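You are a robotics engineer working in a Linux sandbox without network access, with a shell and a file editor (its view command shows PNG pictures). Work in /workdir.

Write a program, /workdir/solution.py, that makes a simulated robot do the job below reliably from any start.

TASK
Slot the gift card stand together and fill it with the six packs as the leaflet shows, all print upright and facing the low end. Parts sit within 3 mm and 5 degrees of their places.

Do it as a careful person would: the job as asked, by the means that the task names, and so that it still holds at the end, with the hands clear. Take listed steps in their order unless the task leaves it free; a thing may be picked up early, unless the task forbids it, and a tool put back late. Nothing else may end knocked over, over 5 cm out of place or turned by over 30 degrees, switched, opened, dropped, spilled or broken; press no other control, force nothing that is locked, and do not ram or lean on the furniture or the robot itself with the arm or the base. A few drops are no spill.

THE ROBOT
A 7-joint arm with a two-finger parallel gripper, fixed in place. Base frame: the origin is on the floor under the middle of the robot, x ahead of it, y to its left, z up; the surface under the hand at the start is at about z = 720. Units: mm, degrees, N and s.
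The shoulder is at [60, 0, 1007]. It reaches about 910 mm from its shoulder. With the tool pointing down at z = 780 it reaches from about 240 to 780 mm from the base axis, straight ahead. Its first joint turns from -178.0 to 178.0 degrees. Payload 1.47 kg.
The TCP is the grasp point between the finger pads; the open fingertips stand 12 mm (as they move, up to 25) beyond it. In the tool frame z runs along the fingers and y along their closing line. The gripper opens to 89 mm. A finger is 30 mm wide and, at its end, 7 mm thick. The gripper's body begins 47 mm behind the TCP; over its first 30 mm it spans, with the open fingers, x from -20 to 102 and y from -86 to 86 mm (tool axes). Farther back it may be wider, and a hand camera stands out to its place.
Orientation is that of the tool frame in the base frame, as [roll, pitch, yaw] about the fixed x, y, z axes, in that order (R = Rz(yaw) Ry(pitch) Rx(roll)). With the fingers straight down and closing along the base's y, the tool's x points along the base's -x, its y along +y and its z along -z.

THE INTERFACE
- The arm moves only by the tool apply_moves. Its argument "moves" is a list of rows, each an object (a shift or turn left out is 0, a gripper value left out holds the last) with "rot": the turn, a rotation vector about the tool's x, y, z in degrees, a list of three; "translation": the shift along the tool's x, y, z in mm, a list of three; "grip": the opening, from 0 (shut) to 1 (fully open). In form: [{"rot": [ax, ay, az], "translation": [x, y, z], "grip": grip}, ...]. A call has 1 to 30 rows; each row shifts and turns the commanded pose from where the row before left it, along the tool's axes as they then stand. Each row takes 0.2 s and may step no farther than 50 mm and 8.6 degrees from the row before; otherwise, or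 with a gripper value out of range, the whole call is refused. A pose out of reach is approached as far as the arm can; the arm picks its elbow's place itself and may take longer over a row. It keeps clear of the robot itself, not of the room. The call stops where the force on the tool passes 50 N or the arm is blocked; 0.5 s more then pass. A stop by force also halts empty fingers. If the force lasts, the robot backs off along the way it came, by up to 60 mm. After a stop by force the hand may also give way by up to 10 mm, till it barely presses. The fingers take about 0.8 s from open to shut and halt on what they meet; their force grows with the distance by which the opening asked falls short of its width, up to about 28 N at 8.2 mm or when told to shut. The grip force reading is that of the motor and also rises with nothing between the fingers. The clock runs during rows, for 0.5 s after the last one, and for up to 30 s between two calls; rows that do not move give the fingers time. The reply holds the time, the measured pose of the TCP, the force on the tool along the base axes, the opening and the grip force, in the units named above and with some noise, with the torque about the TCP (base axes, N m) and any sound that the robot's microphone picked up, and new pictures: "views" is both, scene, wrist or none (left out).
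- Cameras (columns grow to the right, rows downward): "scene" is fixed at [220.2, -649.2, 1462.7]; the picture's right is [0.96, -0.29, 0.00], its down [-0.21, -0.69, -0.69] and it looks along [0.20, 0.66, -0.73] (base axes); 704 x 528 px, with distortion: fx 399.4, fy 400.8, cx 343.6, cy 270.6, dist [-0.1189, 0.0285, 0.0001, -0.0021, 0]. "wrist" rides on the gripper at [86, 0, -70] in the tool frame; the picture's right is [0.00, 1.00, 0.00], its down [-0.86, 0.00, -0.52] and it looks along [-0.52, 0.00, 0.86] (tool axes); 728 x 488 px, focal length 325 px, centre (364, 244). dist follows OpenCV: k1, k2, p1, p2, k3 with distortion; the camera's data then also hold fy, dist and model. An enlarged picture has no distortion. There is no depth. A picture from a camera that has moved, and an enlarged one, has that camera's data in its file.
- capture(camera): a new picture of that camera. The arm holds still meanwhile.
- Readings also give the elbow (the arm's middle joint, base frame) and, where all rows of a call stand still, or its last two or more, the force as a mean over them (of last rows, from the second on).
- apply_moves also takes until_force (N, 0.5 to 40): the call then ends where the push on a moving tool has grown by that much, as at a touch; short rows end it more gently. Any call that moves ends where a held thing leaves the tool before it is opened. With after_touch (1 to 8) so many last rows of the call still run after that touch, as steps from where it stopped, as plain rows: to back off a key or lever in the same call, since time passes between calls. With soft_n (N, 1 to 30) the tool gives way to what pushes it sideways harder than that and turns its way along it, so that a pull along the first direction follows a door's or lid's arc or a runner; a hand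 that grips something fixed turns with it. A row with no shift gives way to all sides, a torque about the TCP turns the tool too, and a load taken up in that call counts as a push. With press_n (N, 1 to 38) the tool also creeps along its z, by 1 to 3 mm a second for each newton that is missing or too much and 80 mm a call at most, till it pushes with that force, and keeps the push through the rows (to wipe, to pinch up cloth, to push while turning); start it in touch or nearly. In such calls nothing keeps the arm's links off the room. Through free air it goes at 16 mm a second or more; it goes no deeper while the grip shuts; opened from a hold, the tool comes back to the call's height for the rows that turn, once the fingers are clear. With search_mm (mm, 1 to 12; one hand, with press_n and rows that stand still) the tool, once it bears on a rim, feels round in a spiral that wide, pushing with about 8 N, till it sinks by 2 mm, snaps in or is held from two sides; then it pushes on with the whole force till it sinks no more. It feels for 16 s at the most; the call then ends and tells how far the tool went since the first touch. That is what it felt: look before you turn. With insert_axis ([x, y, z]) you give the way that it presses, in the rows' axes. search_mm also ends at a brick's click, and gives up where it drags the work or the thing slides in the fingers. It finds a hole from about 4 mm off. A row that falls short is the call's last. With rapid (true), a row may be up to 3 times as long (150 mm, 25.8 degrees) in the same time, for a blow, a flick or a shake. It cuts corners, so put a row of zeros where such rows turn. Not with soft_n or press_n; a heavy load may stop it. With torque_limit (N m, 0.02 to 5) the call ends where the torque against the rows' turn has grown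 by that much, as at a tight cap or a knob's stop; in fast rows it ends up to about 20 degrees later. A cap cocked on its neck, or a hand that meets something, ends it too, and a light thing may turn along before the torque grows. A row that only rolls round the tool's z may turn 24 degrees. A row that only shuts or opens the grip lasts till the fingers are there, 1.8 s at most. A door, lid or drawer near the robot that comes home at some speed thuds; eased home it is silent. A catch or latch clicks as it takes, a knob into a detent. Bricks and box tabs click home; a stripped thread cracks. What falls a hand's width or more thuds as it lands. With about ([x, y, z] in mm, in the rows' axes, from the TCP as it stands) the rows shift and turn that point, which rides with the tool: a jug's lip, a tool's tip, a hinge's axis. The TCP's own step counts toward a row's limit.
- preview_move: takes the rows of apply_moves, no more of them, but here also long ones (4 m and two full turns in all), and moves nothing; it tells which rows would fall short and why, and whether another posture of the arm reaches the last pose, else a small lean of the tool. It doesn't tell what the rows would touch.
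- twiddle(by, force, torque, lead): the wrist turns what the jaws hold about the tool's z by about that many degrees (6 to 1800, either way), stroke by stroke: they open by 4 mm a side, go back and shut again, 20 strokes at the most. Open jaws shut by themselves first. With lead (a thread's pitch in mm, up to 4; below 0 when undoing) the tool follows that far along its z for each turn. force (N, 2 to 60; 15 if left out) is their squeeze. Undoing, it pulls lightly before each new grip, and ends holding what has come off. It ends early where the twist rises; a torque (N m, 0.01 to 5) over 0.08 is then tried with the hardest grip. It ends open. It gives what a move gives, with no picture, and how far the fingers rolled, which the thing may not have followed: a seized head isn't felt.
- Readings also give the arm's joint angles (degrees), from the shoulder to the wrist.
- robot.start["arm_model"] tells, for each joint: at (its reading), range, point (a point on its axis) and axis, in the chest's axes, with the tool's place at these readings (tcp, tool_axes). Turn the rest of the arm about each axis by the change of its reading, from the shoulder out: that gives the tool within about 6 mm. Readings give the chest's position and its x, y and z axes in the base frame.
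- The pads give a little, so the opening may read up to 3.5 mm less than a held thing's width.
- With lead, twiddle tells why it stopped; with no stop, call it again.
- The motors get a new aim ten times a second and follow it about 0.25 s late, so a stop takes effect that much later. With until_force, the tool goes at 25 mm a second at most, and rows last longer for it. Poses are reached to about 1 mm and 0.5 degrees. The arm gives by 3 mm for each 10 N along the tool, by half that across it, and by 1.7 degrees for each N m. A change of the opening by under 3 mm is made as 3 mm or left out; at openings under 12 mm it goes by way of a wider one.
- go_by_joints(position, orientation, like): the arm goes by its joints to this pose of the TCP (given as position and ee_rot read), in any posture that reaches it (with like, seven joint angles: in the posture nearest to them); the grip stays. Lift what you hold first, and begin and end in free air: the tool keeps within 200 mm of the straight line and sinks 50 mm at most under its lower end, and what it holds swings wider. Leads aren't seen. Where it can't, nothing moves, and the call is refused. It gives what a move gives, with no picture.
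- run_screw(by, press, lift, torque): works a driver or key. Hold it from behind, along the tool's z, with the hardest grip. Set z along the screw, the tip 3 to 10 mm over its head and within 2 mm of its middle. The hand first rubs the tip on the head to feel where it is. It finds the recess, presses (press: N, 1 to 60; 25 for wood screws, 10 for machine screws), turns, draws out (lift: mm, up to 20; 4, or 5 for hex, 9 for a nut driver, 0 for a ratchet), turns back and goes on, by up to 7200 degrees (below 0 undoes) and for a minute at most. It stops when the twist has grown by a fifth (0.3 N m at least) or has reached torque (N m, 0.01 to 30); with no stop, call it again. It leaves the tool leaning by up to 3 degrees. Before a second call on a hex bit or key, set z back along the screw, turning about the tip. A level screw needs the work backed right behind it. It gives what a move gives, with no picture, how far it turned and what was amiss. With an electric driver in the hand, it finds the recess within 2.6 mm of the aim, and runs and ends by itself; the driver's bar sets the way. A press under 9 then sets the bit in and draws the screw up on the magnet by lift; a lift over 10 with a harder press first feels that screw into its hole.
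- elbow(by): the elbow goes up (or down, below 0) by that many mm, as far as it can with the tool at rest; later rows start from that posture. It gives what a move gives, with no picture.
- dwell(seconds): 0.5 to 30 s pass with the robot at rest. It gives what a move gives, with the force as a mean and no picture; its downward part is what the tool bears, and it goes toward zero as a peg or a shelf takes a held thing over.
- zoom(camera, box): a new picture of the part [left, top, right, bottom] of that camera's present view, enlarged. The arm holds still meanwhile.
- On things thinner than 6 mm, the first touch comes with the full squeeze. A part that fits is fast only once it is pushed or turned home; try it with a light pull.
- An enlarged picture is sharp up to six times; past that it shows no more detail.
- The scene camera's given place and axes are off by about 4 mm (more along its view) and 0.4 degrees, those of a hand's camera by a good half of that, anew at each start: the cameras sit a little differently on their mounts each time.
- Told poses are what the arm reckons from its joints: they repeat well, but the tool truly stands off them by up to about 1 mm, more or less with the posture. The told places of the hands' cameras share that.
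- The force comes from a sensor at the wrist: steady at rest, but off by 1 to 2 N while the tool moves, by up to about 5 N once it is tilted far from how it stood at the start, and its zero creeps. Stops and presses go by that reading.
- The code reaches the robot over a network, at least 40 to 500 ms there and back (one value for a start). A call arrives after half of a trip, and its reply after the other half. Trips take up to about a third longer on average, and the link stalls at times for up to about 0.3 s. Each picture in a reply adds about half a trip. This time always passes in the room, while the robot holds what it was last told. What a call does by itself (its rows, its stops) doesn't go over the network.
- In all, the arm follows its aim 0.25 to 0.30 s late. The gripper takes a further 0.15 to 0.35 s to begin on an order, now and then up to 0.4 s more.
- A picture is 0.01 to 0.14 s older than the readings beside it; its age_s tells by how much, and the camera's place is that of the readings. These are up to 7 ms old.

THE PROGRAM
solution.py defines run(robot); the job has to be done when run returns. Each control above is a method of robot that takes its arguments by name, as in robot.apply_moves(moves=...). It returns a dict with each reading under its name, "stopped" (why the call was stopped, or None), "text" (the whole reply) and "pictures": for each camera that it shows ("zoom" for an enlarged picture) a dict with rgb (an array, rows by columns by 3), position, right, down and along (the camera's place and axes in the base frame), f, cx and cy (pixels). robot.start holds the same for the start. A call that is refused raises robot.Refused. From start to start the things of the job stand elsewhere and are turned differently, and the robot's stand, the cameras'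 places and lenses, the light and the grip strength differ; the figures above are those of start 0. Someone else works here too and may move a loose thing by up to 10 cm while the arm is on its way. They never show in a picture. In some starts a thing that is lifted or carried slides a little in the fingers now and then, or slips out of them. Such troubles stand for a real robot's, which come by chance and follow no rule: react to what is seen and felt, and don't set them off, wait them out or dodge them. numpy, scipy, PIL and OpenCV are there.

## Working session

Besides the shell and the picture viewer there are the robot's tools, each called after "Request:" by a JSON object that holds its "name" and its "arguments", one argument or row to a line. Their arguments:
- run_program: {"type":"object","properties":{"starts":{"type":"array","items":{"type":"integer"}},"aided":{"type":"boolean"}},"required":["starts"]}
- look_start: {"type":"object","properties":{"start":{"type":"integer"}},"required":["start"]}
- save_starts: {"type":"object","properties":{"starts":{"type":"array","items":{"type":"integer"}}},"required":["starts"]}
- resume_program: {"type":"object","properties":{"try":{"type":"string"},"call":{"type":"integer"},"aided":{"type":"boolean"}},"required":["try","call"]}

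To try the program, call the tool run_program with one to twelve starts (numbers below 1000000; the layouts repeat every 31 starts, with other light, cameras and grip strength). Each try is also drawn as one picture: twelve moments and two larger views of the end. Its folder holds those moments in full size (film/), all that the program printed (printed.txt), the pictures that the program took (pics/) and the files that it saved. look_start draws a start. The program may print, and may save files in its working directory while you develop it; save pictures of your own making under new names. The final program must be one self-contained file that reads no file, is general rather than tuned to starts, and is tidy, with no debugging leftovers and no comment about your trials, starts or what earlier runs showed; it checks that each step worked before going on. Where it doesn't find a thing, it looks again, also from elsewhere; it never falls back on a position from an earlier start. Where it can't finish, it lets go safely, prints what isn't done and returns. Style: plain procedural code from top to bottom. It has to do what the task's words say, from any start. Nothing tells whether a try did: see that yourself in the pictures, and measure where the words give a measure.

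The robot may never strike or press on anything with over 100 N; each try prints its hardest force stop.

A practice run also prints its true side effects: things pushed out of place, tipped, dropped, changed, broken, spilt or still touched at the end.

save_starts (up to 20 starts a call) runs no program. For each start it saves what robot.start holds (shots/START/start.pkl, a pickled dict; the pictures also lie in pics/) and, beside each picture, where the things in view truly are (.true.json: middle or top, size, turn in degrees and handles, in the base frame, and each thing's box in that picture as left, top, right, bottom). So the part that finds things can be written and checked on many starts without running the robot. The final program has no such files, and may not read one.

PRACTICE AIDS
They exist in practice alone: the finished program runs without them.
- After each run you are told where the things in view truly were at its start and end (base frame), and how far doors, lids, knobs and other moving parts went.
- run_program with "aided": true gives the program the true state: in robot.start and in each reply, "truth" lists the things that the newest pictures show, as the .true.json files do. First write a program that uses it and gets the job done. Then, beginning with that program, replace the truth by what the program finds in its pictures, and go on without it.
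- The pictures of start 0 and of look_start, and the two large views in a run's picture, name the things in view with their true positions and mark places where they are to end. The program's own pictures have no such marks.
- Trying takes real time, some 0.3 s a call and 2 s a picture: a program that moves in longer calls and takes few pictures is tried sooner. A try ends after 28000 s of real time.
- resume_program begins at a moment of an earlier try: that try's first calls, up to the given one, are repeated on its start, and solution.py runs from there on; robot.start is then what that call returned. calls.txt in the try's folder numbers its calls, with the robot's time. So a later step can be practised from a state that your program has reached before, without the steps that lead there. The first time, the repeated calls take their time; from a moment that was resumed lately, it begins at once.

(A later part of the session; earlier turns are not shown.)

```bash
cd /workdir; ls; wc -l src/*; cat dev/mk.sh; ls runs | tail -20
```

```text
__pycache__
dev
pics
runs
shots
solution.py
src
src_020
src_022
src_024
src_026
src_027
start0
   97 src/a_geom.py
  105 src/b_parts.py
  266 src/c_arm.py
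  208 src/d_vision.py
  174 src/e_colour.py
  168 src/f_survey.py
  234 src/g_track.py
  173 src/h_plan.py
  261 src/i_move.py
   79 src/j_run.py
   49 src/x_collect.py
   50 src/z_trace.py
 1864 total
#!/bin/bash
cd /workdir; python3 dev/build.py solution.py src/[a-w]_*.py src/z_trace.py $@ && python3 -m py_compile solution.py && (python3 -m pyflakes solution.py 2>/dev/null | head); wc -l solution.py
026_start47
026_start49
026_start51
026_start52
027_start52
027_start62
027_start65
027_start67
027_start69
027_start72
027_start75
027_start80
027_start82
027_start88
028_start17
028_start23
028_start52
028_start69
028_start72
028_start82
```

```bash
cd /workdir; cat src/a_geom.py src/b_parts.py src/c_arm.py
```

```text
"""Slots the gift card stand together and fills it with the six packs.

Every thing is a set of boxes with a pose. The wrist camera finds the poses by
fitting the boxes' edges to its pictures, and every move is checked against them.
Lengths are in mm and angles in degrees.
"""
from itertools import product
from types import SimpleNamespace

import cv2
import numpy as np
from numpy.linalg import inv, norm
from scipy.optimize import least_squares
from scipy.spatial.transform import Rotation

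TABLE = 720
state = SimpleNamespace()
world = {}


# ---------------------------------------------------------------- poses

def frame(at=(0, 0, 0), turn=(0, 0, 0)):
    pose = np.eye(4)
    pose[:3, :3] = cv2.Rodrigues(np.radians(np.array(turn, float)))[0]
    pose[:3, 3] = at
    return pose


def frames(changes):
    poses = np.tile(np.eye(4), (len(changes), 1, 1))
    poses[:, :3, :3] = Rotation.from_rotvec(changes[:, 3:], degrees=True).as_matrix()
    poses[:, :3, 3] = changes[:, :3]
    return poses


def shift(x, y, z):
    return frame((x, y, z))


def rot_x(angle):
    return frame(turn=(angle, 0, 0))


def rot_y(angle):
    return frame(turn=(0, angle, 0))


def rot_z(angle):
    return frame(turn=(0, 0, angle))


def backed(pose, distance):
    return pose @ shift(0, 0, -distance)


def raised(pose, height):
    return shift(0, 0, height) @ pose


def apply(pose, points):
    return np.asarray(points, float) @ pose[:3, :3].T + pose[:3, 3]


def turn_of(pose):
    return Rotation.from_matrix(pose[..., :3, :3]).as_rotvec(degrees=True)


def cos(angle):
    return np.cos(np.radians(angle))


def sin(angle):
    return np.sin(np.radians(angle))


def heading(vector):
    return np.degrees(np.arctan2(vector[1], vector[0]))


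def wrap(angle):
    return (angle + 180) % 360 - 180


def between(start, end, step=10.0, turn=4.0):
    """Poses on the straight way from start to end, without start."""
    change = inv(start) @ end
    spin = turn_of(change)
    count = int(max(1, np.ceil(norm(change[:3, 3]) / step), np.ceil(norm(spin) / turn)))
    return [start @ frame(change[:3, 3] * k / count, spin * k / count) for k in range(1, count + 1)]


def box(x, y, z):
    """A box from its three ranges; a single number stands for plus and minus that much."""
    return np.array([sorted(r) if np.ndim(r) else (-r, r) for r in (x, y, z)], float).T


# ---------------------------------------------------------------- the things

RACK = {"left side": 130, "right side": 176, "front": 222, "front divider": 268, "back divider": 314, "header": 360}
PANELS = ("left side", "right side", "header", "back divider", "front divider", "front")
PACKS = ("purple", "teal", "orange", "green", "red", "blue")
PLACES = {"left side": shift(-74, 0, -8) @ rot_z(90), "right side": shift(74, 0, -8) @ rot_z(90),
          "header": shift(0, 39, 56), "back divider": shift(0, 13, 28), "front divider": shift(0, -13, 0),
          "front": shift(0, -39, 0), "purple": shift(-40, 26, 98.5), "teal": shift(40, 26, 98.5),
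          "orange": shift(-40, 0, 70.5), "green": shift(40, 0, 70.5), "red": shift(-40, -26, 42.5),
          "blue": shift(40, -26, 42.5)}
TINTS = {"red": (0.9, -0.14), "orange": (0.45, -0.78), "green": (-0.45, -0.48), "teal": (-0.63, -0.04),
         "blue": (-0.3, 0.37), "purple": (0.26, 0.39), "side": (-0.25, -0.08), "header": (0.32, 0.1),
         "front": (0.17, -0.75), "divider": (0.06, -0.17), "cork": (0.27, -0.42), "grey": (0, 0)}


def thing(kind, boxes, edges, pose=None):
    return SimpleNamespace(kind=kind, boxes=np.array(boxes), edges=np.array(edges, float), pose=pose,
                           pivot=np.zeros(3), in_hand=None, taken_from=None, tried=[], nudges=0,
                           placed=False, label_seen=False)


def box_edges(corners, bottom=True):
    """The edges of a box as pairs of points."""
    edges = []
    for axis, first, second in product(range(3), range(2), range(2)):
        ends = corners.copy()
        ends[:, (axis + 1) % 3] = corners[first, (axis + 1) % 3]
        ends[:, (axis + 2) % 3] = corners[second, (axis + 2) % 3]
        if bottom or ends[1, 2] > corners[0, 2]:
            edges.append(ends)
    return edges


def block(kind, corners, pose=None):
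    return thing(kind, [corners], box_edges(corners), pose)


def panel(kind, columns):
    """A 4 mm panel made of columns (left, right, bottom, top); x runs along it and z up from its foot."""
    points = [(x, top) for left, right, _, top in columns for x in (left, right)]
    points += [(x, bottom) for left, right, bottom, _ in columns[::-1] for x in (right, left)]
    points = np.array([a for a, b in zip(points, points[1:] + points[:1]) if a != b])
    before, after = points - np.roll(points, 1, 0), np.roll(points, -1, 0) - points
    chamfer = (norm(before, axis=1) == 2) & (norm(after, axis=1) == 2)
    outline = points[((before * after).sum(1) == 0) & ~chamfer]
    edges = []
    for (x, z), (next_x, next_z) in zip(outline, np.roll(outline, -1, 0)):
        edges += [[(x, y, z), (next_x, y, next_z)] for y in (-2, 2)] + [[(x, -2, z), (x, 2, z)]]
    return thing(kind, [box(column[:2], 2, column[2:]) for column in columns], edges)


def side_panel():
    cuts, depths = (-13, -4.5, -2.5, 2.5, 4.5, 13), (0, 2, 16, 2, 0)
    return panel("side", [(x + cuts[k], x + cuts[k + 1], 0, top - depths[k])
                          for x, top in ((-39, 36), (-13, 64), (13, 92), (39, 120)) for k in range(5)])


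def cross_panel(kind, height, slot):
    cuts, depths = (-90, -78.5, -76.5, -71.5, -69.5, 69.5, 71.5, 76.5, 78.5, 90), (0, 2, slot, 2)
    return panel(kind, [(cuts[k], cuts[k + 1], depths[k % 4], height) for k in range(9)])


def stand_base():
    boxes = [box(95, 64, (-16, 0)), box(68, (-10.3, 15.7), (0, 28)), box(68, (15.7, 47), (0, 56))]
    boxes += [box(9, (y - 9, y + 9), (z, z + 12)) for y, z in ((-26, 0), (0, 28), (26, 56))]
    edges = [edge for corners in boxes for edge in box_edges(corners, bottom=False)]
    for x in (-74, 74):
        edges += box_edges(box((x - 3.4, x + 3.4), 53.5, (0, 0.01)), bottom=False)
    return thing("base", boxes, [edge for edge in edges if norm(edge[1] - edge[0]) > 1])


def kit_board():
    """The board with the holders of panels and packs; its origin is the middle of its top."""
    holders = [box((u + side * 2.5, u + side * 7.5), (-75, -5), (0, 16)) for u in RACK.values() for side in (-1, 1)]
    holders += [box((u - 15, u + 15), (v - 2.5, v + 2.5), (0, 8))
                for u in (-335, -246) for v in (-54, -28, 15, 41, 84, 110)]
    boxes = [box(370, 150, (-9, 0))] + holders
    return thing("board", boxes, [edge for corners in boxes for edge in box_edges(corners, bottom=False)
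                                  if norm(edge[1] - edge[0]) > 20])


def kit_as_delivered():
    """The board together with the panels that stand in its holders."""
    parts = [(np.eye(4), world["board"])] + [(rack_place(name), world[name]) for name in RACK]
    boxes = [np.sort(apply(pose, part.boxes), axis=1) for pose, part in parts]
    return thing("board", np.vstack(boxes), np.vstack([apply(pose, part.edges) for pose, part in parts]))


def rack_place(name):
    return shift(RACK[name], -40, 0) @ rot_z(90 if "side" in name else -90)


def leaflet():
    """The sheet that leans on its easel; the origin is the middle of its lower edge on the table."""
    lines = [[(-200, 0, z), (200, 0, z)] for z in (7, 94, 181, 268)]
    lines += [[(x, 0, 94), (x, 0, 268)] for x in (-200, -100, 0, 100, 200)]
    boxes = [box(210, (0.58 * z, 0.58 * z + 60), (z - 26, z)) for z in range(26, 261, 26)]
    return thing("leaflet", boxes, apply(rot_x(-30), box_edges(box(210, (0, 4), (0, 299))) + lines))


def corners_of(item):
    """The corners of the box round the thing, in its own frame."""
    return np.array(list(product(*zip(item.boxes[:, 0].min(0), item.boxes[:, 1].max(0)))))


# ---------------------------------------------------------------- arm and hand

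CAMERA = np.array([[0, -0.855, -0.518, 86], [1, 0, 0, 0], [0, -0.518, 0.855, -70], [0, 0, 0, 1]])
JOINT_LOW = np.array([-165, -100, -170, 36, -165, 15])
JOINT_HIGH = np.array([165, 105, 170, 160, 165, 165])


def tip_length(opening):
    """How far the fingertips stand beyond the TCP."""
    return np.sqrt(55 ** 2 - (opening / 2 - 9) ** 2) - 30


def hand_boxes(opening):
    tip, gap = tip_length(opening), opening / 2
    elbow = np.interp(opening, (0, 25, 58, 89), (53, 64, 78, 87))
    boxes = []
    for side in (-1, 1):
        boxes += [box(16, (side * gap, side * (gap + 7)), (tip - 41, tip)),
                  box(8, (side * (gap + 7), side * (gap + 15)), (tip - 41, tip - 8)),
                  box(14, (side * (gap + 5), side * (gap + 24)), (tip - 62, tip - 36)),
                  box(8, (side * (gap + 20), side * elbow), (-95, tip - 52))]
    return np.array(boxes + [
        box(24, 52, (-75, -47)), box(37, 52, (-150, -75)), box((-58, -32), 28, (-122, -82)),
        box((73, 112), 15, (-102, -64)), box((36, 80), 8, (-132, -85)), box(40, (-56, 40), (-292, -150))])


def forward(joints):
    """Tool poses, joint points and joint axes for rows of joint angles."""
    model = state.arm
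    joints = np.atleast_2d(joints)
    pose = np.tile(state.chest, (len(joints), 1, 1))
    points, axes = [], []
    for k in range(7):
        axis, point = np.array(model["axis"][k]), np.array(model["point"][k])
        axis = axis / norm(axis)
        points.append(pose[:, :3, :3] @ point + pose[:, :3, 3])
        axes.append(pose[:, :3, :3] @ axis)
        angle = np.radians(joints[:, k] - model["at"][k])[:, None, None]
        cross = np.cross(np.eye(3), axis)
        step = np.tile(np.eye(4), (len(joints), 1, 1))
        step[:, :3, :3] += np.sin(angle) * cross + (1 - np.cos(angle)) * (cross @ cross)
        step[:, :3, 3] = point - step[:, :3, :3] @ point
        pose = pose @ step
    tool = shift(*model["tcp"])
    tool[:3, :3] = np.array(model["tool_axes"]).T
    return pose @ tool, np.stack(points, 1), np.stack(axes, 1)


def inverse(poses, near=None):
    """Joint angles that come nearest to each pose, and whether they reach it: elbow-up, or near the given posture."""
    poses = np.reshape(poses, (-1, 4, 4))
    joints = np.tile([0.0, 0, 0, 90, 0, 90, 0] if near is None else near, (len(poses), 1))
    if near is None:
        joints[:, 0] = heading((poses[:, :3, 3] - 247 * poses[:, :3, 2] - state.shoulder).T)
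        local = np.einsum("nji,njk->nik", forward(joints)[0][:, :3, :3], poses[:, :3, :3])
        joints[:, 6] = heading((local[:, 0, 0] + local[:, 1, 1], local[:, 1, 0] - local[:, 0, 1]))
    low, high = np.minimum(JOINT_LOW, joints[:, :6]), np.maximum(JOINT_HIGH, joints[:, :6])
    for _ in range(30):
        now, points, axes = forward(joints)
        spin = Rotation.from_matrix(poses[:, :3, :3] @ now[:, :3, :3].transpose(0, 2, 1)).as_rotvec()
        error = np.hstack([poses[:, :3, 3] - now[:, :3, 3], 400 * spin])
        if abs(error).max() < 0.05:
            break
        slope = np.concatenate([np.cross(axes, now[:, None, :3, 3] - points), 400 * axes], 2)
        slope[:, 2] = 0
        for _ in range(2):
            pull = np.linalg.solve(slope.transpose(0, 2, 1) @ slope + 100 * np.eye(6), error[..., None])
            change = np.degrees(slope @ pull)[..., 0]
            at_limit = np.where(change[:, :6] < 0, joints[:, :6] <= low, joints[:, :6] >= high)
            slope[:, :6][at_limit] = 0
        joints += change / np.maximum(1, abs(change).max(1, keepdims=True) / 20)
        joints[:, :6] = np.clip(joints[:, :6], low, high)
    joints[:, 6] = wrap(joints[:, 6])
    return joints, (abs(error).max(1) < 0.5) & (abs(joints[:, 6]) < roll_limit(joints))


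def roll_limit(joints):
    """How far the hand can roll: a bent arm adds to the last joint's range by swinging its elbow."""
    return np.interp(joints[..., 3], (45, 95), (168, 187))


def solids(pose, boxes):
    """Boxes placed in the room: centres, axes and half sizes."""
    return (apply(pose, boxes.mean(1)), np.broadcast_to(pose[:3, :3], (len(boxes), 3, 3)),
            (boxes[:, 1] - boxes[:, 0]) / 2)


def joined(groups):
    return tuple(np.concatenate(part) for part in zip(*groups))


def obstacles(without=()):
    return joined([solids(thing.pose, thing.boxes) for name, thing in world.items()
                   if name not in without and thing is not state.held and thing.pose is not None])


def gap_between(first, second):
    """A lower bound on the distance between two sets of solids, below zero where they overlap."""
    (centre_a, axes_a, half_a), (centre_b, axes_b, half_b) = first, second
    apart = centre_b[None] - centre_a[:, None]
    near = norm(np.maximum(abs(np.einsum("abi,bij->abj", apart, axes_b)) - half_b, 0), axis=2)
    a, b = np.nonzero(near - norm(half_a, axis=1)[:, None] < 40)
    if not len(a):
        return 40.0
    dir_a, dir_b = axes_a[a].transpose(0, 2, 1), axes_b[b].transpose(0, 2, 1)
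    crossed = np.cross(dir_a[:, :, None], dir_b[:, None]).reshape(-1, 9, 3)
    length = norm(crossed, axis=2, keepdims=True)
    lines = np.concatenate([dir_a, dir_b, np.where(length > 0.01, crossed / (length + 1e-9), dir_a[:, :1])], 1)
    reach = abs(lines @ axes_a[a]) @ half_a[a][..., None] + abs(lines @ axes_b[b]) @ half_b[b][..., None]
    return min(40.0, (abs(lines @ apart[a, b][..., None]) - reach).max(1).min())


def arm_solids(joints):
    """The wrist and the forearm at each row of joint angles."""
    _, points, axes = forward(joints)
    groups = []
    for point, axis in zip(points, axes):
        pose = shift(*point[5])
        pose[:3, :3] = np.c_[np.cross(axis[5], axis[4]), axis[5], axis[4]]
        groups.append(solids(pose, box(60, 85, (-330, 55))[None]))
    return groups


def clearance(poses, opening, others):
    """The least room for hand and arm at these tool poses: none out of reach, and little at the end of the roll."""
    joints, reached = inverse(poses)
    if not reached.all() or abs(wrap(np.diff(joints, axis=0))).max(initial=0) > 60:
        return -np.inf
    return min(room_along(poses, joints, opening, others), 0.9 if abs(joints[:, 6]).max() > 170 else np.inf)


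def room_along(poses, joints, opening, others, load=None):
    hand = hand_boxes(opening)
    groups = [solids(pose, hand) for pose in poses] + arm_solids(joints)
    if load:
        groups += [solids(pose @ load.in_hand, load.boxes) for pose in poses]
    return gap_between(joined(groups), others)


# ---------------------------------------------------------------- moving

def note(reading, aim=None):
    """Takes in a reading. The measured pose scatters round the commanded one, so the aim follows it only in part."""
    state.reading = reading
    state.tool = shift(*reading["position"])
    state.tool[:3, :3] = Rotation.from_euler("xyz", reading["ee_rot"], degrees=True).as_matrix()
    miss = np.eye(4) if aim is None or reading["stopped"] else inv(state.tool) @ aim
    kept = 0.65 if norm(miss[:3, 3]) < 2.5 and norm(turn_of(miss)) < 1 else 0
    state.aim = state.tool @ frame(kept * miss[:3, 3], kept * turn_of(miss))
    if state.held:
        state.held.pose = state.tool @ state.held.in_hand


def slipped():
    return state.held is not None and state.reading["grip_width"] < state.opening - 3.6


def follow(poses, **options):
    """Takes the tool through the poses, one row each. False where it was stopped or fell short."""
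    poses = [state.aim] + list(poses) + list(poses[-1:])
    changes = [inv(a) @ b for a, b in zip(poses, poses[1:])]
    rows = [{"translation": change[:3, 3].tolist(), "rot": turn_of(change).tolist()} for change in changes]
    for first in range(0, len(rows), 30):
        aim = poses[:first + 31][-1]
        note(state.robot.apply_moves(moves=rows[first:first + 30], **options), aim)
        miss = inv(state.tool) @ aim
        if state.reading["stopped"] or norm(miss[:3, 3]) > 6 or norm(turn_of(miss)) > 3:
            return False
    return True


def slide(goal, step=10.0, **options):
    return follow(between(state.aim, goal, step), **options)


def set_opening(opening):
    note(state.robot.apply_moves(moves=[{"grip": opening / 89}, {}]), state.aim)
    state.opening = opening


def posture():
    return np.array(state.reading["joint angles"], float)


def swing(joints):
    """Goes by the joints into this posture. False where the arm finds no way or is stopped."""
    goal = forward(joints)[0][0]
    angles = Rotation.from_matrix(goal[:3, :3]).as_euler("xyz", degrees=True)
    try:
        note(state.robot.go_by_joints(position=goal[:3, 3].tolist(), orientation=angles.tolist(), like=joints.tolist()))
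    except state.robot.Refused:
        trace("  REFUSED", posture().round(), joints.round())
        return False
    return not state.reading["stopped"]


def joint_line(corners, step=2):
    """Postures on the straight ways from corner to corner, without the first."""
    return np.vstack([np.linspace(a, b, 1 + max(1, int(np.ceil(abs(b - a).max() / step))))[1:]
                      for a, b in zip(corners, corners[1:])])


def trail(poses):
    """Follows a close-set trail of poses in as few rows as keep to it."""
    rows = [state.aim]
    for pose in poses:
        change = inv(rows[-1]) @ pose
        if pose is poses[-1] or norm(change[:3, 3]) > 18 or norm(turn_of(change)) > 5:
            rows += between(rows[-1], pose, 45, 8.4)
    return follow(rows[1:])


def route(goal, far):
    """The postures of a way straight up and of one down to the goal, with a clear crossing between them, or None."""
    others, ends = obstacles(), (state.tool, goal)
    heights = np.arange(0, 640, 30) + min(pose[2, 3] for pose in ends)
    up, down = ([raised(pose, max(0, height - pose[2, 3])) for height in heights] for pose in ends)
    (up, _), (down, reached) = inverse(up, posture()), inverse(down, None if far else posture())
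    if not reached[0]:
        return None
    up[:, 6] = posture()[6] + wrap(up[:, 6] - posture()[6])
    nearer = up[0, 6] + wrap(down[0, 6] - up[0, 6])
    roll = nearer if abs(nearer) < roll_limit(down[0]) - 3 * far else down[0, 6]
    down[:, 6] = roll + wrap(down[:, 6] - roll)

    def room_on(*corners):
        joints = joint_line(corners)
        return room_along(forward(joints)[0], joints, state.opening, others, state.held)

    room = min(room_on(leg[0], leg[0]) for leg in (up, down))
    usual, least = min(20, room - 1.5), min(6, room - 3, room / 2)
    margins = [(usual, 35), (usual, 20), (least, 20)] * far + [(usual, usual), (least, least)]
    for (on_legs, across), level in product(margins, range(len(heights))):
        arrival = np.r_[down[level, :6], np.clip(down[level, 6], -171, 171) if far else down[level, 6]]
        rising, sinking = [*up[:level + 1]], [arrival, *down[level::-1]]
        if room_on(up[level], *sinking[:2]) >= across and room_on(*rising, *sinking) >= on_legs:
            return rising, sinking
    return None


def travel(goal):
    """Moves clear of all things to the goal. False where there is no way or the arm was stopped.

    Far crossings go by the joints, since rows let the elbow wander into postures that the plans do not know.
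    """
    near = norm((goal - state.tool)[:2, 3]) < 60 and norm(turn_of(inv(state.tool) @ goal)) < 20
    for far in (not near, True):
        legs = None if slipped() else route(goal, far)
        if legs is None:
            trace("  NO ROUTE", far)
            continue
        up, down = legs
        if far:
            if abs(up[-1] - up[0]).max() > 0.5 and not trail(list(forward(joint_line(up))[0])):
                return False
            for joints in np.linspace(posture(), down[0], 2 + int(abs(down[0] - posture())[:6].max() / 45))[1:]:
                if slipped() or not swing(joints):
                    break
            if slipped() or state.reading["stopped"]:
                return False
            up = [posture()]
        if trail([*forward(joint_line([*up, *down]))[0][:-1], goal]):
            return True
        if state.reading["stopped"]:
            break
    return False
```

```bash
cd /workdir; cat src/d_vision.py src/e_colour.py
```

```text
# ---------------------------------------------------------------- pictures

def make_view(data, tool, opening):
    told = np.eye(4)
    told[:3] = np.c_[data["right"], data["down"], data["along"], data["position"]]
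    image = cv2.GaussianBlur(data["rgb"].astype(np.float32), (0, 0), 0.8) + 8
    return SimpleNamespace(told=told, f=data["f"], centre=np.array([data["cx"], data["cy"]]), image=image,
                           light=np.log(image), size=np.array(image.shape[1::-1]), maps={},
                           hand=solids(tool, hand_boxes(opening)[:10]))


def enlarged(middle, half):
    reply = state.robot.zoom(camera="wrist", box=np.r_[middle - half, middle + half].round().astype(int).tolist())
    return make_view(reply["pictures"]["zoom"], state.tool, max(0, state.reading["grip_width"]))


def picture(points=None):
    """A wrist picture, enlarged round the points if there are any."""
    whole = state.whole_view
    middle = half = whole.size / 2
    if points is not None:
        seen = apply(inv(state.tool @ CAMERA @ state.mount), points)
        pixels = np.clip(whole.centre + whole.f * seen[:, :2] / np.maximum(seen[:, 2:], 10), 0, whole.size)
        half = half * np.clip(((np.ptp(pixels, axis=0) + 50) / whole.size).max(), 0.2, 1)
        middle = np.clip((pixels.min(0) + pixels.max(0)) / 2, half, whole.size - half)
    return enlarged(middle, half)


def eye(view):
    return view.told @ state.mount


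def project(view, points):
    """Pixels of points that are given in the camera's own frame."""
    return view.centre + view.f * points[..., :2] / np.maximum(points[..., 2:], 1)


def in_picture(view, pixels, border=0):
    return ((pixels > border) & (pixels < view.size - border)).all(-1)


def read(image, pixels):
    """The image's values at the pixels, zero outside it."""
    flat = np.clip(pixels.reshape(-1, 2) - 0.5, -5, 5000).astype(np.float32)
    values = np.concatenate([cv2.remap(image, flat[None, k:k + 30000], None, cv2.INTER_LINEAR)[0]
                             for k in range(0, len(flat), 30000)])
    return values.reshape(pixels.shape[:-1] + image.shape[2:])


def blocked(start, points, group, grow=0.0):
    """Which of the points the solids hide from start."""
    centres, axes, half = group
    origin = np.einsum("bi,bij->bj", start - centres, axes)
    rays = np.einsum("pi,bij->pbj", points - start, axes) + 1e-9
    low, high = (-half - grow - origin) / rays, (half + grow - origin) / rays
    enter, leave = np.minimum(low, high).max(2), np.maximum(low, high).min(2)
    return ((enter < leave) & (leave > 0) & (enter < 1)).any(1)


def hidden(view, item, points):
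    """Which of these room points other things or the hand hide."""
    others = [solids(other.pose, other.boxes) for other in world.values()
              if other is not item and other.pose is not None and other.kind not in ("board", "room")]
    behind_hand = blocked(eye(view)[:3, 3], points, view.hand, 0 if item is state.held else 0.8)
    return behind_hand | blocked(eye(view)[:3, 3], points, joined(others), 0.8) if others else behind_hand


# ---------------------------------------------------------------- fitting edges

def edge_samples(view, item):
    """Visible points on the thing's edges in its own frame, and the edges' normals in the picture."""
    to_camera = inv(eye(view)) @ item.pose
    starts, spans = item.edges[:, 0], item.edges[:, 1] - item.edges[:, 0]
    lengths = norm(spans, axis=1)
    distances = norm(apply(to_camera, starts + spans / 2), axis=1)
    counts = np.clip(lengths * view.f / distances / 6, 2, 50).astype(int)
    index = np.repeat(np.arange(len(counts)), counts)
    share = np.concatenate([(np.arange(count) + 0.5) / count for count in counts])
    points = starts[index] + spans[index] * (0.5 + (share - 0.5) * (1 - 2 / lengths[index]))[:, None]
    seen = apply(to_camera, points)
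    pixels = project(view, seen)
    along = project(view, apply(to_camera, points + 0.1 * spans[index] / lengths[index, None])) - pixels
    keep = in_picture(view, pixels, 4) & (seen[:, 2] > 15) & (norm(along, axis=1) * seen[:, 2] > 0.015 * view.f)
    points, along = points[keep], along[keep]
    placed = apply(item.pose, points)
    keep = ~hidden(view, item, placed) & ~blocked(eye(view)[:3, 3], placed, solids(item.pose, item.boxes), -0.02)
    return points[keep], along[keep, ::-1] * (1, -1) / norm(along[keep], axis=1, keepdims=True)


def edge_strength(view, pixels, normals, blur):
    """How clearly the picture has edges with these normals at these pixels, from 0 to 1."""
    if blur not in view.maps:
        dx, dy = (cv2.Sobel(view.light, -1, *order, scale=1 / 8) for order in ((1, 0), (0, 1)))
        doubled = np.dstack([(dx * dx - dy * dy).sum(2), 2 * (dx * dy).sum(2)])
        view.maps[blur] = cv2.GaussianBlur(doubled / (norm(doubled, axis=2, keepdims=True) + 0.002), (0, 0), blur)
    wanted = np.c_[normals[:, 0] ** 2 - normals[:, 1] ** 2, 2 * normals[:, 0] * normals[:, 1]]
    return np.maximum(0, (read(view.maps[blur], pixels) * wanted).sum(-1))


def edge_offsets(view, pixels, normals, radius):
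    """How far along each normal the likeliest edge lies, and how steep it is."""
    steps = np.arange(-radius - 1, radius + 1.01, 0.5)
    line = pixels[:, None] + normals[:, None] * steps[:, None]
    profile = sum(read(view.image, line + side * normals[:, None, ::-1] * (1, -1)) for side in (-2, 0, 2))
    slope = norm((profile[:, 2:] - profile[:, :-2]) / (profile.mean(1, keepdims=True) + 1), axis=2)
    before, middle, after = slope[:, :-2], slope[:, 1:-1], slope[:, 2:]
    steps = steps[2:-2]
    merit = ((middle >= before) & (middle >= after)) * np.sqrt(middle) * np.exp(-0.5 * (steps / radius) ** 2)
    best = np.arange(len(pixels)), merit.argmax(1)
    fine = 0.25 * (before - after)[best] / ((before - 2 * middle + after)[best] - 1e-6)
    return steps[best[1]] + np.clip(fine, -0.5, 0.5), middle[best] * (merit[best] > 0)


def pixel_slopes(view, item, points, normals):
    """Pixels, depths, and the change along the normals per mm and degree of the thing and of the camera."""
    to_camera = inv(eye(view)) @ item.pose
    seen = apply(to_camera, points)
    pull = np.c_[normals, -(normals * seen[:, :2]).sum(1) / seen[:, 2]] * view.f / seen[:, 2:]
    own = pull @ to_camera[:3, :3]
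    return (project(view, seen), seen[:, 2], np.c_[own, np.radians(np.cross(points - item.pivot, own))],
            -np.c_[pull, np.radians(np.cross(seen, pull))])


def nudged(item, changes):
    """The thing's pose after each row of shifts and turns about its pivot."""
    return item.pose @ shift(*item.pivot) @ frames(changes) @ shift(*-item.pivot)


def refine(items, views, spread, radii=(3, 2, 2), mount_spread=1e-4):
    """Moves the things, and the camera on its mount, so that their edges meet those in the pictures."""
    stiffness = 1 / np.concatenate([np.broadcast_to(s, 6) for s in [spread] * len(items) + [mount_spread]]).clip(1e-4) ** 2
    moved = np.zeros(len(stiffness))
    for radius in radii:
        rows, offsets, noises = [np.zeros((0, len(moved)))], [[]], [[]]
        for (k, item), view in product(enumerate(items), views):
            points, normals = edge_samples(view, item)
            if len(points):
                pixels, depths, own, camera = pixel_slopes(view, item, points, normals)
                offset, slope = edge_offsets(view, pixels, normals, radius)
                row = np.zeros((len(points), len(moved)))
                row[:, 6 * k:6 * k + 6], row[:, -6:] = own, camera
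                found = slope > 0.025
                rows.append(row[found])
                offsets.append(offset[found])
                noises.append(np.hypot(np.maximum(0.5, radius / 5), 0.2 * view.f / depths[found]))
        rows, offsets, noises = np.vstack(rows), np.concatenate(offsets), np.concatenate(noises)
        step = np.zeros(len(moved))
        for _ in range(6):
            weighted = rows.T / (noises ** 2 + (offsets - rows @ step) ** 2) / 2
            step = np.linalg.solve(weighted @ rows + np.diag(stiffness), weighted @ offsets - stiffness * moved)
        moved += step
        for k, item in enumerate(items):
            item.pose = nudged(item, step[None, 6 * k:6 * k + 6])[0]
        state.mount = state.mount @ frame(*step[-6:].reshape(2, 3))


def weighted_samples(item, views, ranges):
    """Edge samples of each view, weighted by how much they tell about the shifts and turns in the ranges."""
    samples = [(view, *edge_samples(view, item)) for view in views]
    samples = [sample for sample in samples if len(sample[1])]
    slopes = [pixel_slopes(view, item, points, normals)[2] * ranges for view, points, normals in samples]
    spread = inv(sum(slope.T @ slope for slope in slopes) + 100 * np.eye(6))
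    weights = [((slope @ spread) * slope).sum(1) ** 0.5 for slope in slopes]
    total = sum(weight.sum() for weight in weights) + 0.2
    return [(*sample, weight / total) for sample, weight in zip(samples, weights)]


def support(item, views, ranges=(3, 3, 3, 2, 2, 2)):
    """How well the pictures show the thing's edges where it is taken to be, from 0 to 1."""
    return sum(edge_strength(view, pixel_slopes(view, item, points, normals)[0], normals, 0.7) @ weights
               for view, points, normals, weights in weighted_samples(item, views, ranges))


def locate(item, views, ranges, slack=(0.5, 0.5, 0.5, 0.3, 0.3, 0.3), budget=6000):
    """Searches the ranges (shifts and turns in the thing's own frame) for its edges. Returns the support.

    The pose that the thing was taken to have wins unless another is clearly better.
    """
    ranges = np.array(ranges, float)
    samples = weighted_samples(item, views, ranges)
    if not samples:
        return 0.0
    rates = np.sqrt(sum(weights @ pixel_slopes(view, item, *rest)[2] ** 2 for view, *rest, weights in samples))
    for blur in (1, 1.5, 2, 3, 4, 6, 9, 13):
        counts = 2 * np.round(ranges * rates / (1.5 * blur)).astype(int) + 1
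        if counts.prod() <= budget:
            break
    changes = np.array(list(product(*(np.linspace(-r, r, n) * (n > 1) for r, n in zip(ranges, counts)))))
    poses = nudged(item, changes)
    scores = np.zeros(len(poses))
    for (view, points, normals, weights), first in product(samples, range(0, len(poses), 2000)):
        every = 1 + len(points) // 300
        to_camera = inv(eye(view)) @ poses[first:first + 2000]
        seen = points[::every] @ to_camera[:, :3, :3].transpose(0, 2, 1) + to_camera[:, None, :3, 3]
        strengths = edge_strength(view, project(view, seen), normals[::every], blur)
        scores[first:first + 2000] += strengths @ weights[::every] * every
    refine([item], views, np.maximum(ranges / 6, slack))
    results = [(support(item, views, ranges) + 0.06, item.pose)]
    while len(results) < 4 and scores.max() > 0:
        best = scores.argmax()
        scores[norm((changes - changes[best]) * rates, axis=1) < 2.5 * blur] = 0
        item.pose = poses[best]
        refine([item], views, np.maximum(ranges / 2, slack), [r for r in (13, 9, 6, 4, 3) if r <= 2 * blur + 1] + [2, 2])
        results.append((support(item, views, ranges), item.pose))
    item.pose = max(results, key=lambda result: result[0])[1]
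    return support(item, views, ranges)


# ---------------------------------------------------------------- finding by colour

def tints(view):
    """Each pixel's nearest entry in TINTS, or -1 where it is too dark to tell."""
    if "tints" not in view.maps:
        light = view.light - state.grey
        tint = light[..., ::2] - light[..., 1:2]
        nearest = np.argmin([norm(tint - np.float32(centre), axis=2) for centre in TINTS.values()], 0)
        view.maps["tints"] = np.where(view.light.max(2) > np.log(42), nearest, -1)
    return view.maps["tints"]


def tinted(view, *names):
    return np.isin(tints(view), [list(TINTS).index(name) for name in names]).astype(np.float32)


def balance_white(views):
    """Takes the commonest pale colour, which is the table's, for grey."""
    light = np.vstack([view.light[::4, ::4].reshape(-1, 3) for view in views])
    light = light[light.min(1) > np.log(70)]
    tint = light[:, ::2] - light[:, 1:2]
    centre = np.zeros(2)
    for radius in (0.25, 0.15, 0.08, 0.05):
        centre = np.median(tint[norm(tint - centre, axis=1) < radius], 0)
    state.grey = np.float32([centre[0], 0, centre[1]])


def find_board(views):
    """The pose of the cork oblong that grey table lies round, up to a half turn, and how clearly it shows."""
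    cell = 8
    xs = np.arange(-1200, 1200, cell)
    plane = np.dstack([*np.meshgrid(xs, xs), np.full((len(xs), len(xs)), TABLE + 9)])
    cork, grey = (np.max([read(tinted(view, name), project(view, apply(inv(eye(view)), plane))) for view in views], 0)
                  for name in ("cork", "grey"))
    offsets = np.dstack([*np.meshgrid(*[np.arange(-58, 59) * cell] * 2), np.zeros((117, 117))])
    best = (-1, None)
    for yaw in range(0, 180, 2):
        outside = (abs(apply(rot_z(-yaw), offsets)[..., :2]) - (370, 150)).max(2)
        inner, ring = outside < 0, (outside > 0) & (outside < 50)
        score = (cv2.filter2D(cork, -1, np.float32(inner / inner.sum()), borderType=cv2.BORDER_CONSTANT)
                 * cv2.filter2D(grey, -1, np.float32(ring / ring.sum()), borderType=cv2.BORDER_CONSTANT))
        if score.max() > best[0]:
            best = (score.max(), shift(*plane.reshape(-1, 3)[score.argmax()]) @ rot_z(yaw))
    return best


def closed(mask, size):
    return cv2.morphologyEx(mask, cv2.MORPH_CLOSE, cv2.getStructuringElement(cv2.MORPH_ELLIPSE, (size, size)))


def blank_out(image, view, item, kinds):
    """Sets the image to zero on the other things of these kinds and on the hand."""
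    groups = [solids(other.pose, other.boxes) for other in world.values()
              if other is not item and other.pose is not None and other.kind in kinds]
    for centre, axes, half in zip(*joined(groups + [view.hand])):
        seen = apply(inv(eye(view)), centre + np.array(list(product((-1, 1), repeat=3))) * half @ axes.T)
        if seen[:, 2].min() > 5:
            cv2.fillConvexPoly(image, cv2.convexHull(project(view, seen).astype(np.int32)), 0)


def evidence(view, name):
    """A picture that is positive on the thing's colour, negative on the background and zero on what may hide it."""
    item = world[name]
    tint = name if item.kind == "pack" else item.kind
    size = int(view.f / 45) | 1
    own = closed(cv2.morphologyEx(tinted(view, tint), cv2.MORPH_OPEN, np.ones((2, 2))), size)
    image = np.where(own > 0, 1, -0.6 * tinted(view, "cork", "grey", "divider") - 0.1).astype(np.float32)
    if item.kind == "pack":
        cream = cv2.morphologyEx(tinted(view, "divider"), cv2.MORPH_OPEN, np.ones((2, 2)))
        blank_out(cream, view, item, ("base", "divider"))
        printed = cv2.morphologyEx(closed(np.maximum(own, cream), size), cv2.MORPH_OPEN, np.ones((size, size)))
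        image[(printed > own) & (cv2.dilate(own, np.ones((9 * size, 9 * size))) > 0)] = 0.5
    blank_out(image, view, item, [tint])
    return image


def face_samples(item):
    """Points on the thing's faces, with normals as long as the area that each stands for."""
    points, normals = [], []
    for corners, axis, end in product(item.boxes, range(3), range(2)):
        sizes = corners[1] - corners[0]
        counts = np.ceil(sizes / (9 if item.kind == "pack" else 20)).astype(int)
        lines = [corners[0, k] + (np.arange(counts[k]) + 0.5) / counts[k] * sizes[k] for k in range(3)]
        lines[axis] = [corners[end, axis]]
        face = list(product(*lines))
        if sizes.prod() / sizes[axis] > 100 and (item.kind == "pack" or axis == 1):
            points += face
            normals += [np.eye(3)[axis] * (2 * end - 1) * sizes.prod() / sizes[axis] / len(face)] * len(face)
    return np.array(points), np.array(normals)


def coverage(item, poses, views, images):
    """For each pose, the evidence that the thing's outline takes in, in square mm a picture."""
    points, normals = face_samples(item)
    total = np.zeros(len(poses))
    for view, image in zip(views, images):
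        to_camera = inv(eye(view)) @ poses
        turned = to_camera[:, :3, :3].transpose(0, 2, 1)
        seen = points @ turned + to_camera[:, None, :3, 3]
        area = np.maximum(0, -((normals @ turned) * seen).sum(2) / norm(seen, axis=2))
        total += (read(image, project(view, seen)) * area).sum(1)
    return total / len(views)


def likely_spots(views, images):
    """Points in the work area where the pictures agree on a small patch of the colour, the likeliest first."""
    grid = apply(world["board"].pose, list(product(range(-560, 500, 12), range(-270, 320, 12), range(0, 150, 20))))
    votes = []
    for view, image in zip(views, images):
        around = np.maximum(0, cv2.blur(image, [int(0.4 * view.f)] * 2))
        votes.append(read(image - around, project(view, apply(inv(eye(view)), grid))))
    votes = np.sum(votes, 0) - 3 * (np.max(votes, 0) <= 0)
    spots = []
    for _ in range(7):
        spots.append(grid[votes.argmax()])
        votes[norm(grid - spots[-1], axis=1) < 70] = -np.inf
    return spots


def find_by_colour(name, views):
    """Searches the whole work area for the thing. Sets its pose and returns the support of its edges."""
    item = world[name]
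    images = [evidence(view, name) for view in views]
    coarse, fine = ([cv2.GaussianBlur(image, (0, 0), blur * view.f / 325) for view, image in zip(views, images)]
                    for blur in (5, 1.2))
    centring = shift(*-corners_of(item).mean(0))
    rests = [np.eye(4), rot_x(90), rot_y(90)] if item.kind == "pack" else [np.eye(4), rot_x(90), rot_x(-90)]
    random = np.random.default_rng(0)
    fits = [(0.0, None)]
    for spot in likely_spots(views, coarse):
        results = []
        for rest in rests:
            changes = np.c_[spot + random.normal(0, 12, (400, 3)), np.zeros((400, 2)), random.uniform(-180, 180, 400)]
            poses = frames(changes) @ rest
            for scale in (8, 6, 4, 3, 2, 1.5, 1):
                scores = coverage(item, poses @ centring, views, coarse if scale > 6 else fine)
                poses = poses[np.argsort(-scores)[:10]]
                poses = np.vstack([poses, np.repeat(poses, 15, 0) @ frames(random.normal(0, scale * 0.6, (150, 6)))])
            results.append((scores.max(), poses[0] @ centring))
        for score, item.pose in results:
            if score > 0.7 * max(result[0] for result in results) > 0:
                refine([item], views, (5, 5, 5, 6, 6, 6), (6, 4, 3, 2, 2))
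                fits.append((support(item, views), item.pose))
        if max(fit[0] for fit in fits) > 0.6:
            break
    best, item.pose = max(fits, key=lambda fit: fit[0])
    return best


def read_print(name, views):
    """Turns the pack's frame so that its label is on the upper half of its front, as far as the pictures tell."""
    item = world[name]
    turns = (np.eye(4), rot_y(180), rot_z(180), rot_x(180))
    patch = list(product(range(-15, 16, 2), [-9], range(12, 23, 2)))
    pale = np.full(4, np.nan)
    for k, turn in enumerate(turns):
        pose, readings = item.pose @ turn, []
        points = apply(pose, patch)
        for view in views:
            ray = eye(view)[:3, 3] - points.mean(0)
            pixels = project(view, apply(inv(eye(view)), points))
            clear = in_picture(view, pixels, 2) & ~hidden(view, item, points)
            facing = -pose[:3, 1] @ ray / norm(ray)
            if facing > 0.25 and clear.mean() > 0.8:
                readings.append((facing * view.f / norm(ray), 1 - read(tinted(view, name), pixels[clear]).mean()))
        if readings:
            pale[k] = max(readings)[1]
    misfit = [np.nansum(abs(pale[[k, k ^ 1, k ^ 2, k ^ 3]] - (1, 0.35, 0, 0))) for k in range(4)]
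    best = np.argmin(misfit + np.array([0, 0.1, 0.05, 0.15]) - 0.1 * np.array([(item.pose @ t)[2, 2] for t in turns]))
    if not item.label_seen or pale[best] > 0.75:
        item.pose, item.label_seen = item.pose @ turns[best], pale[best] > 0.75
    trace("print", name, pale.round(2), best, item.label_seen)
```

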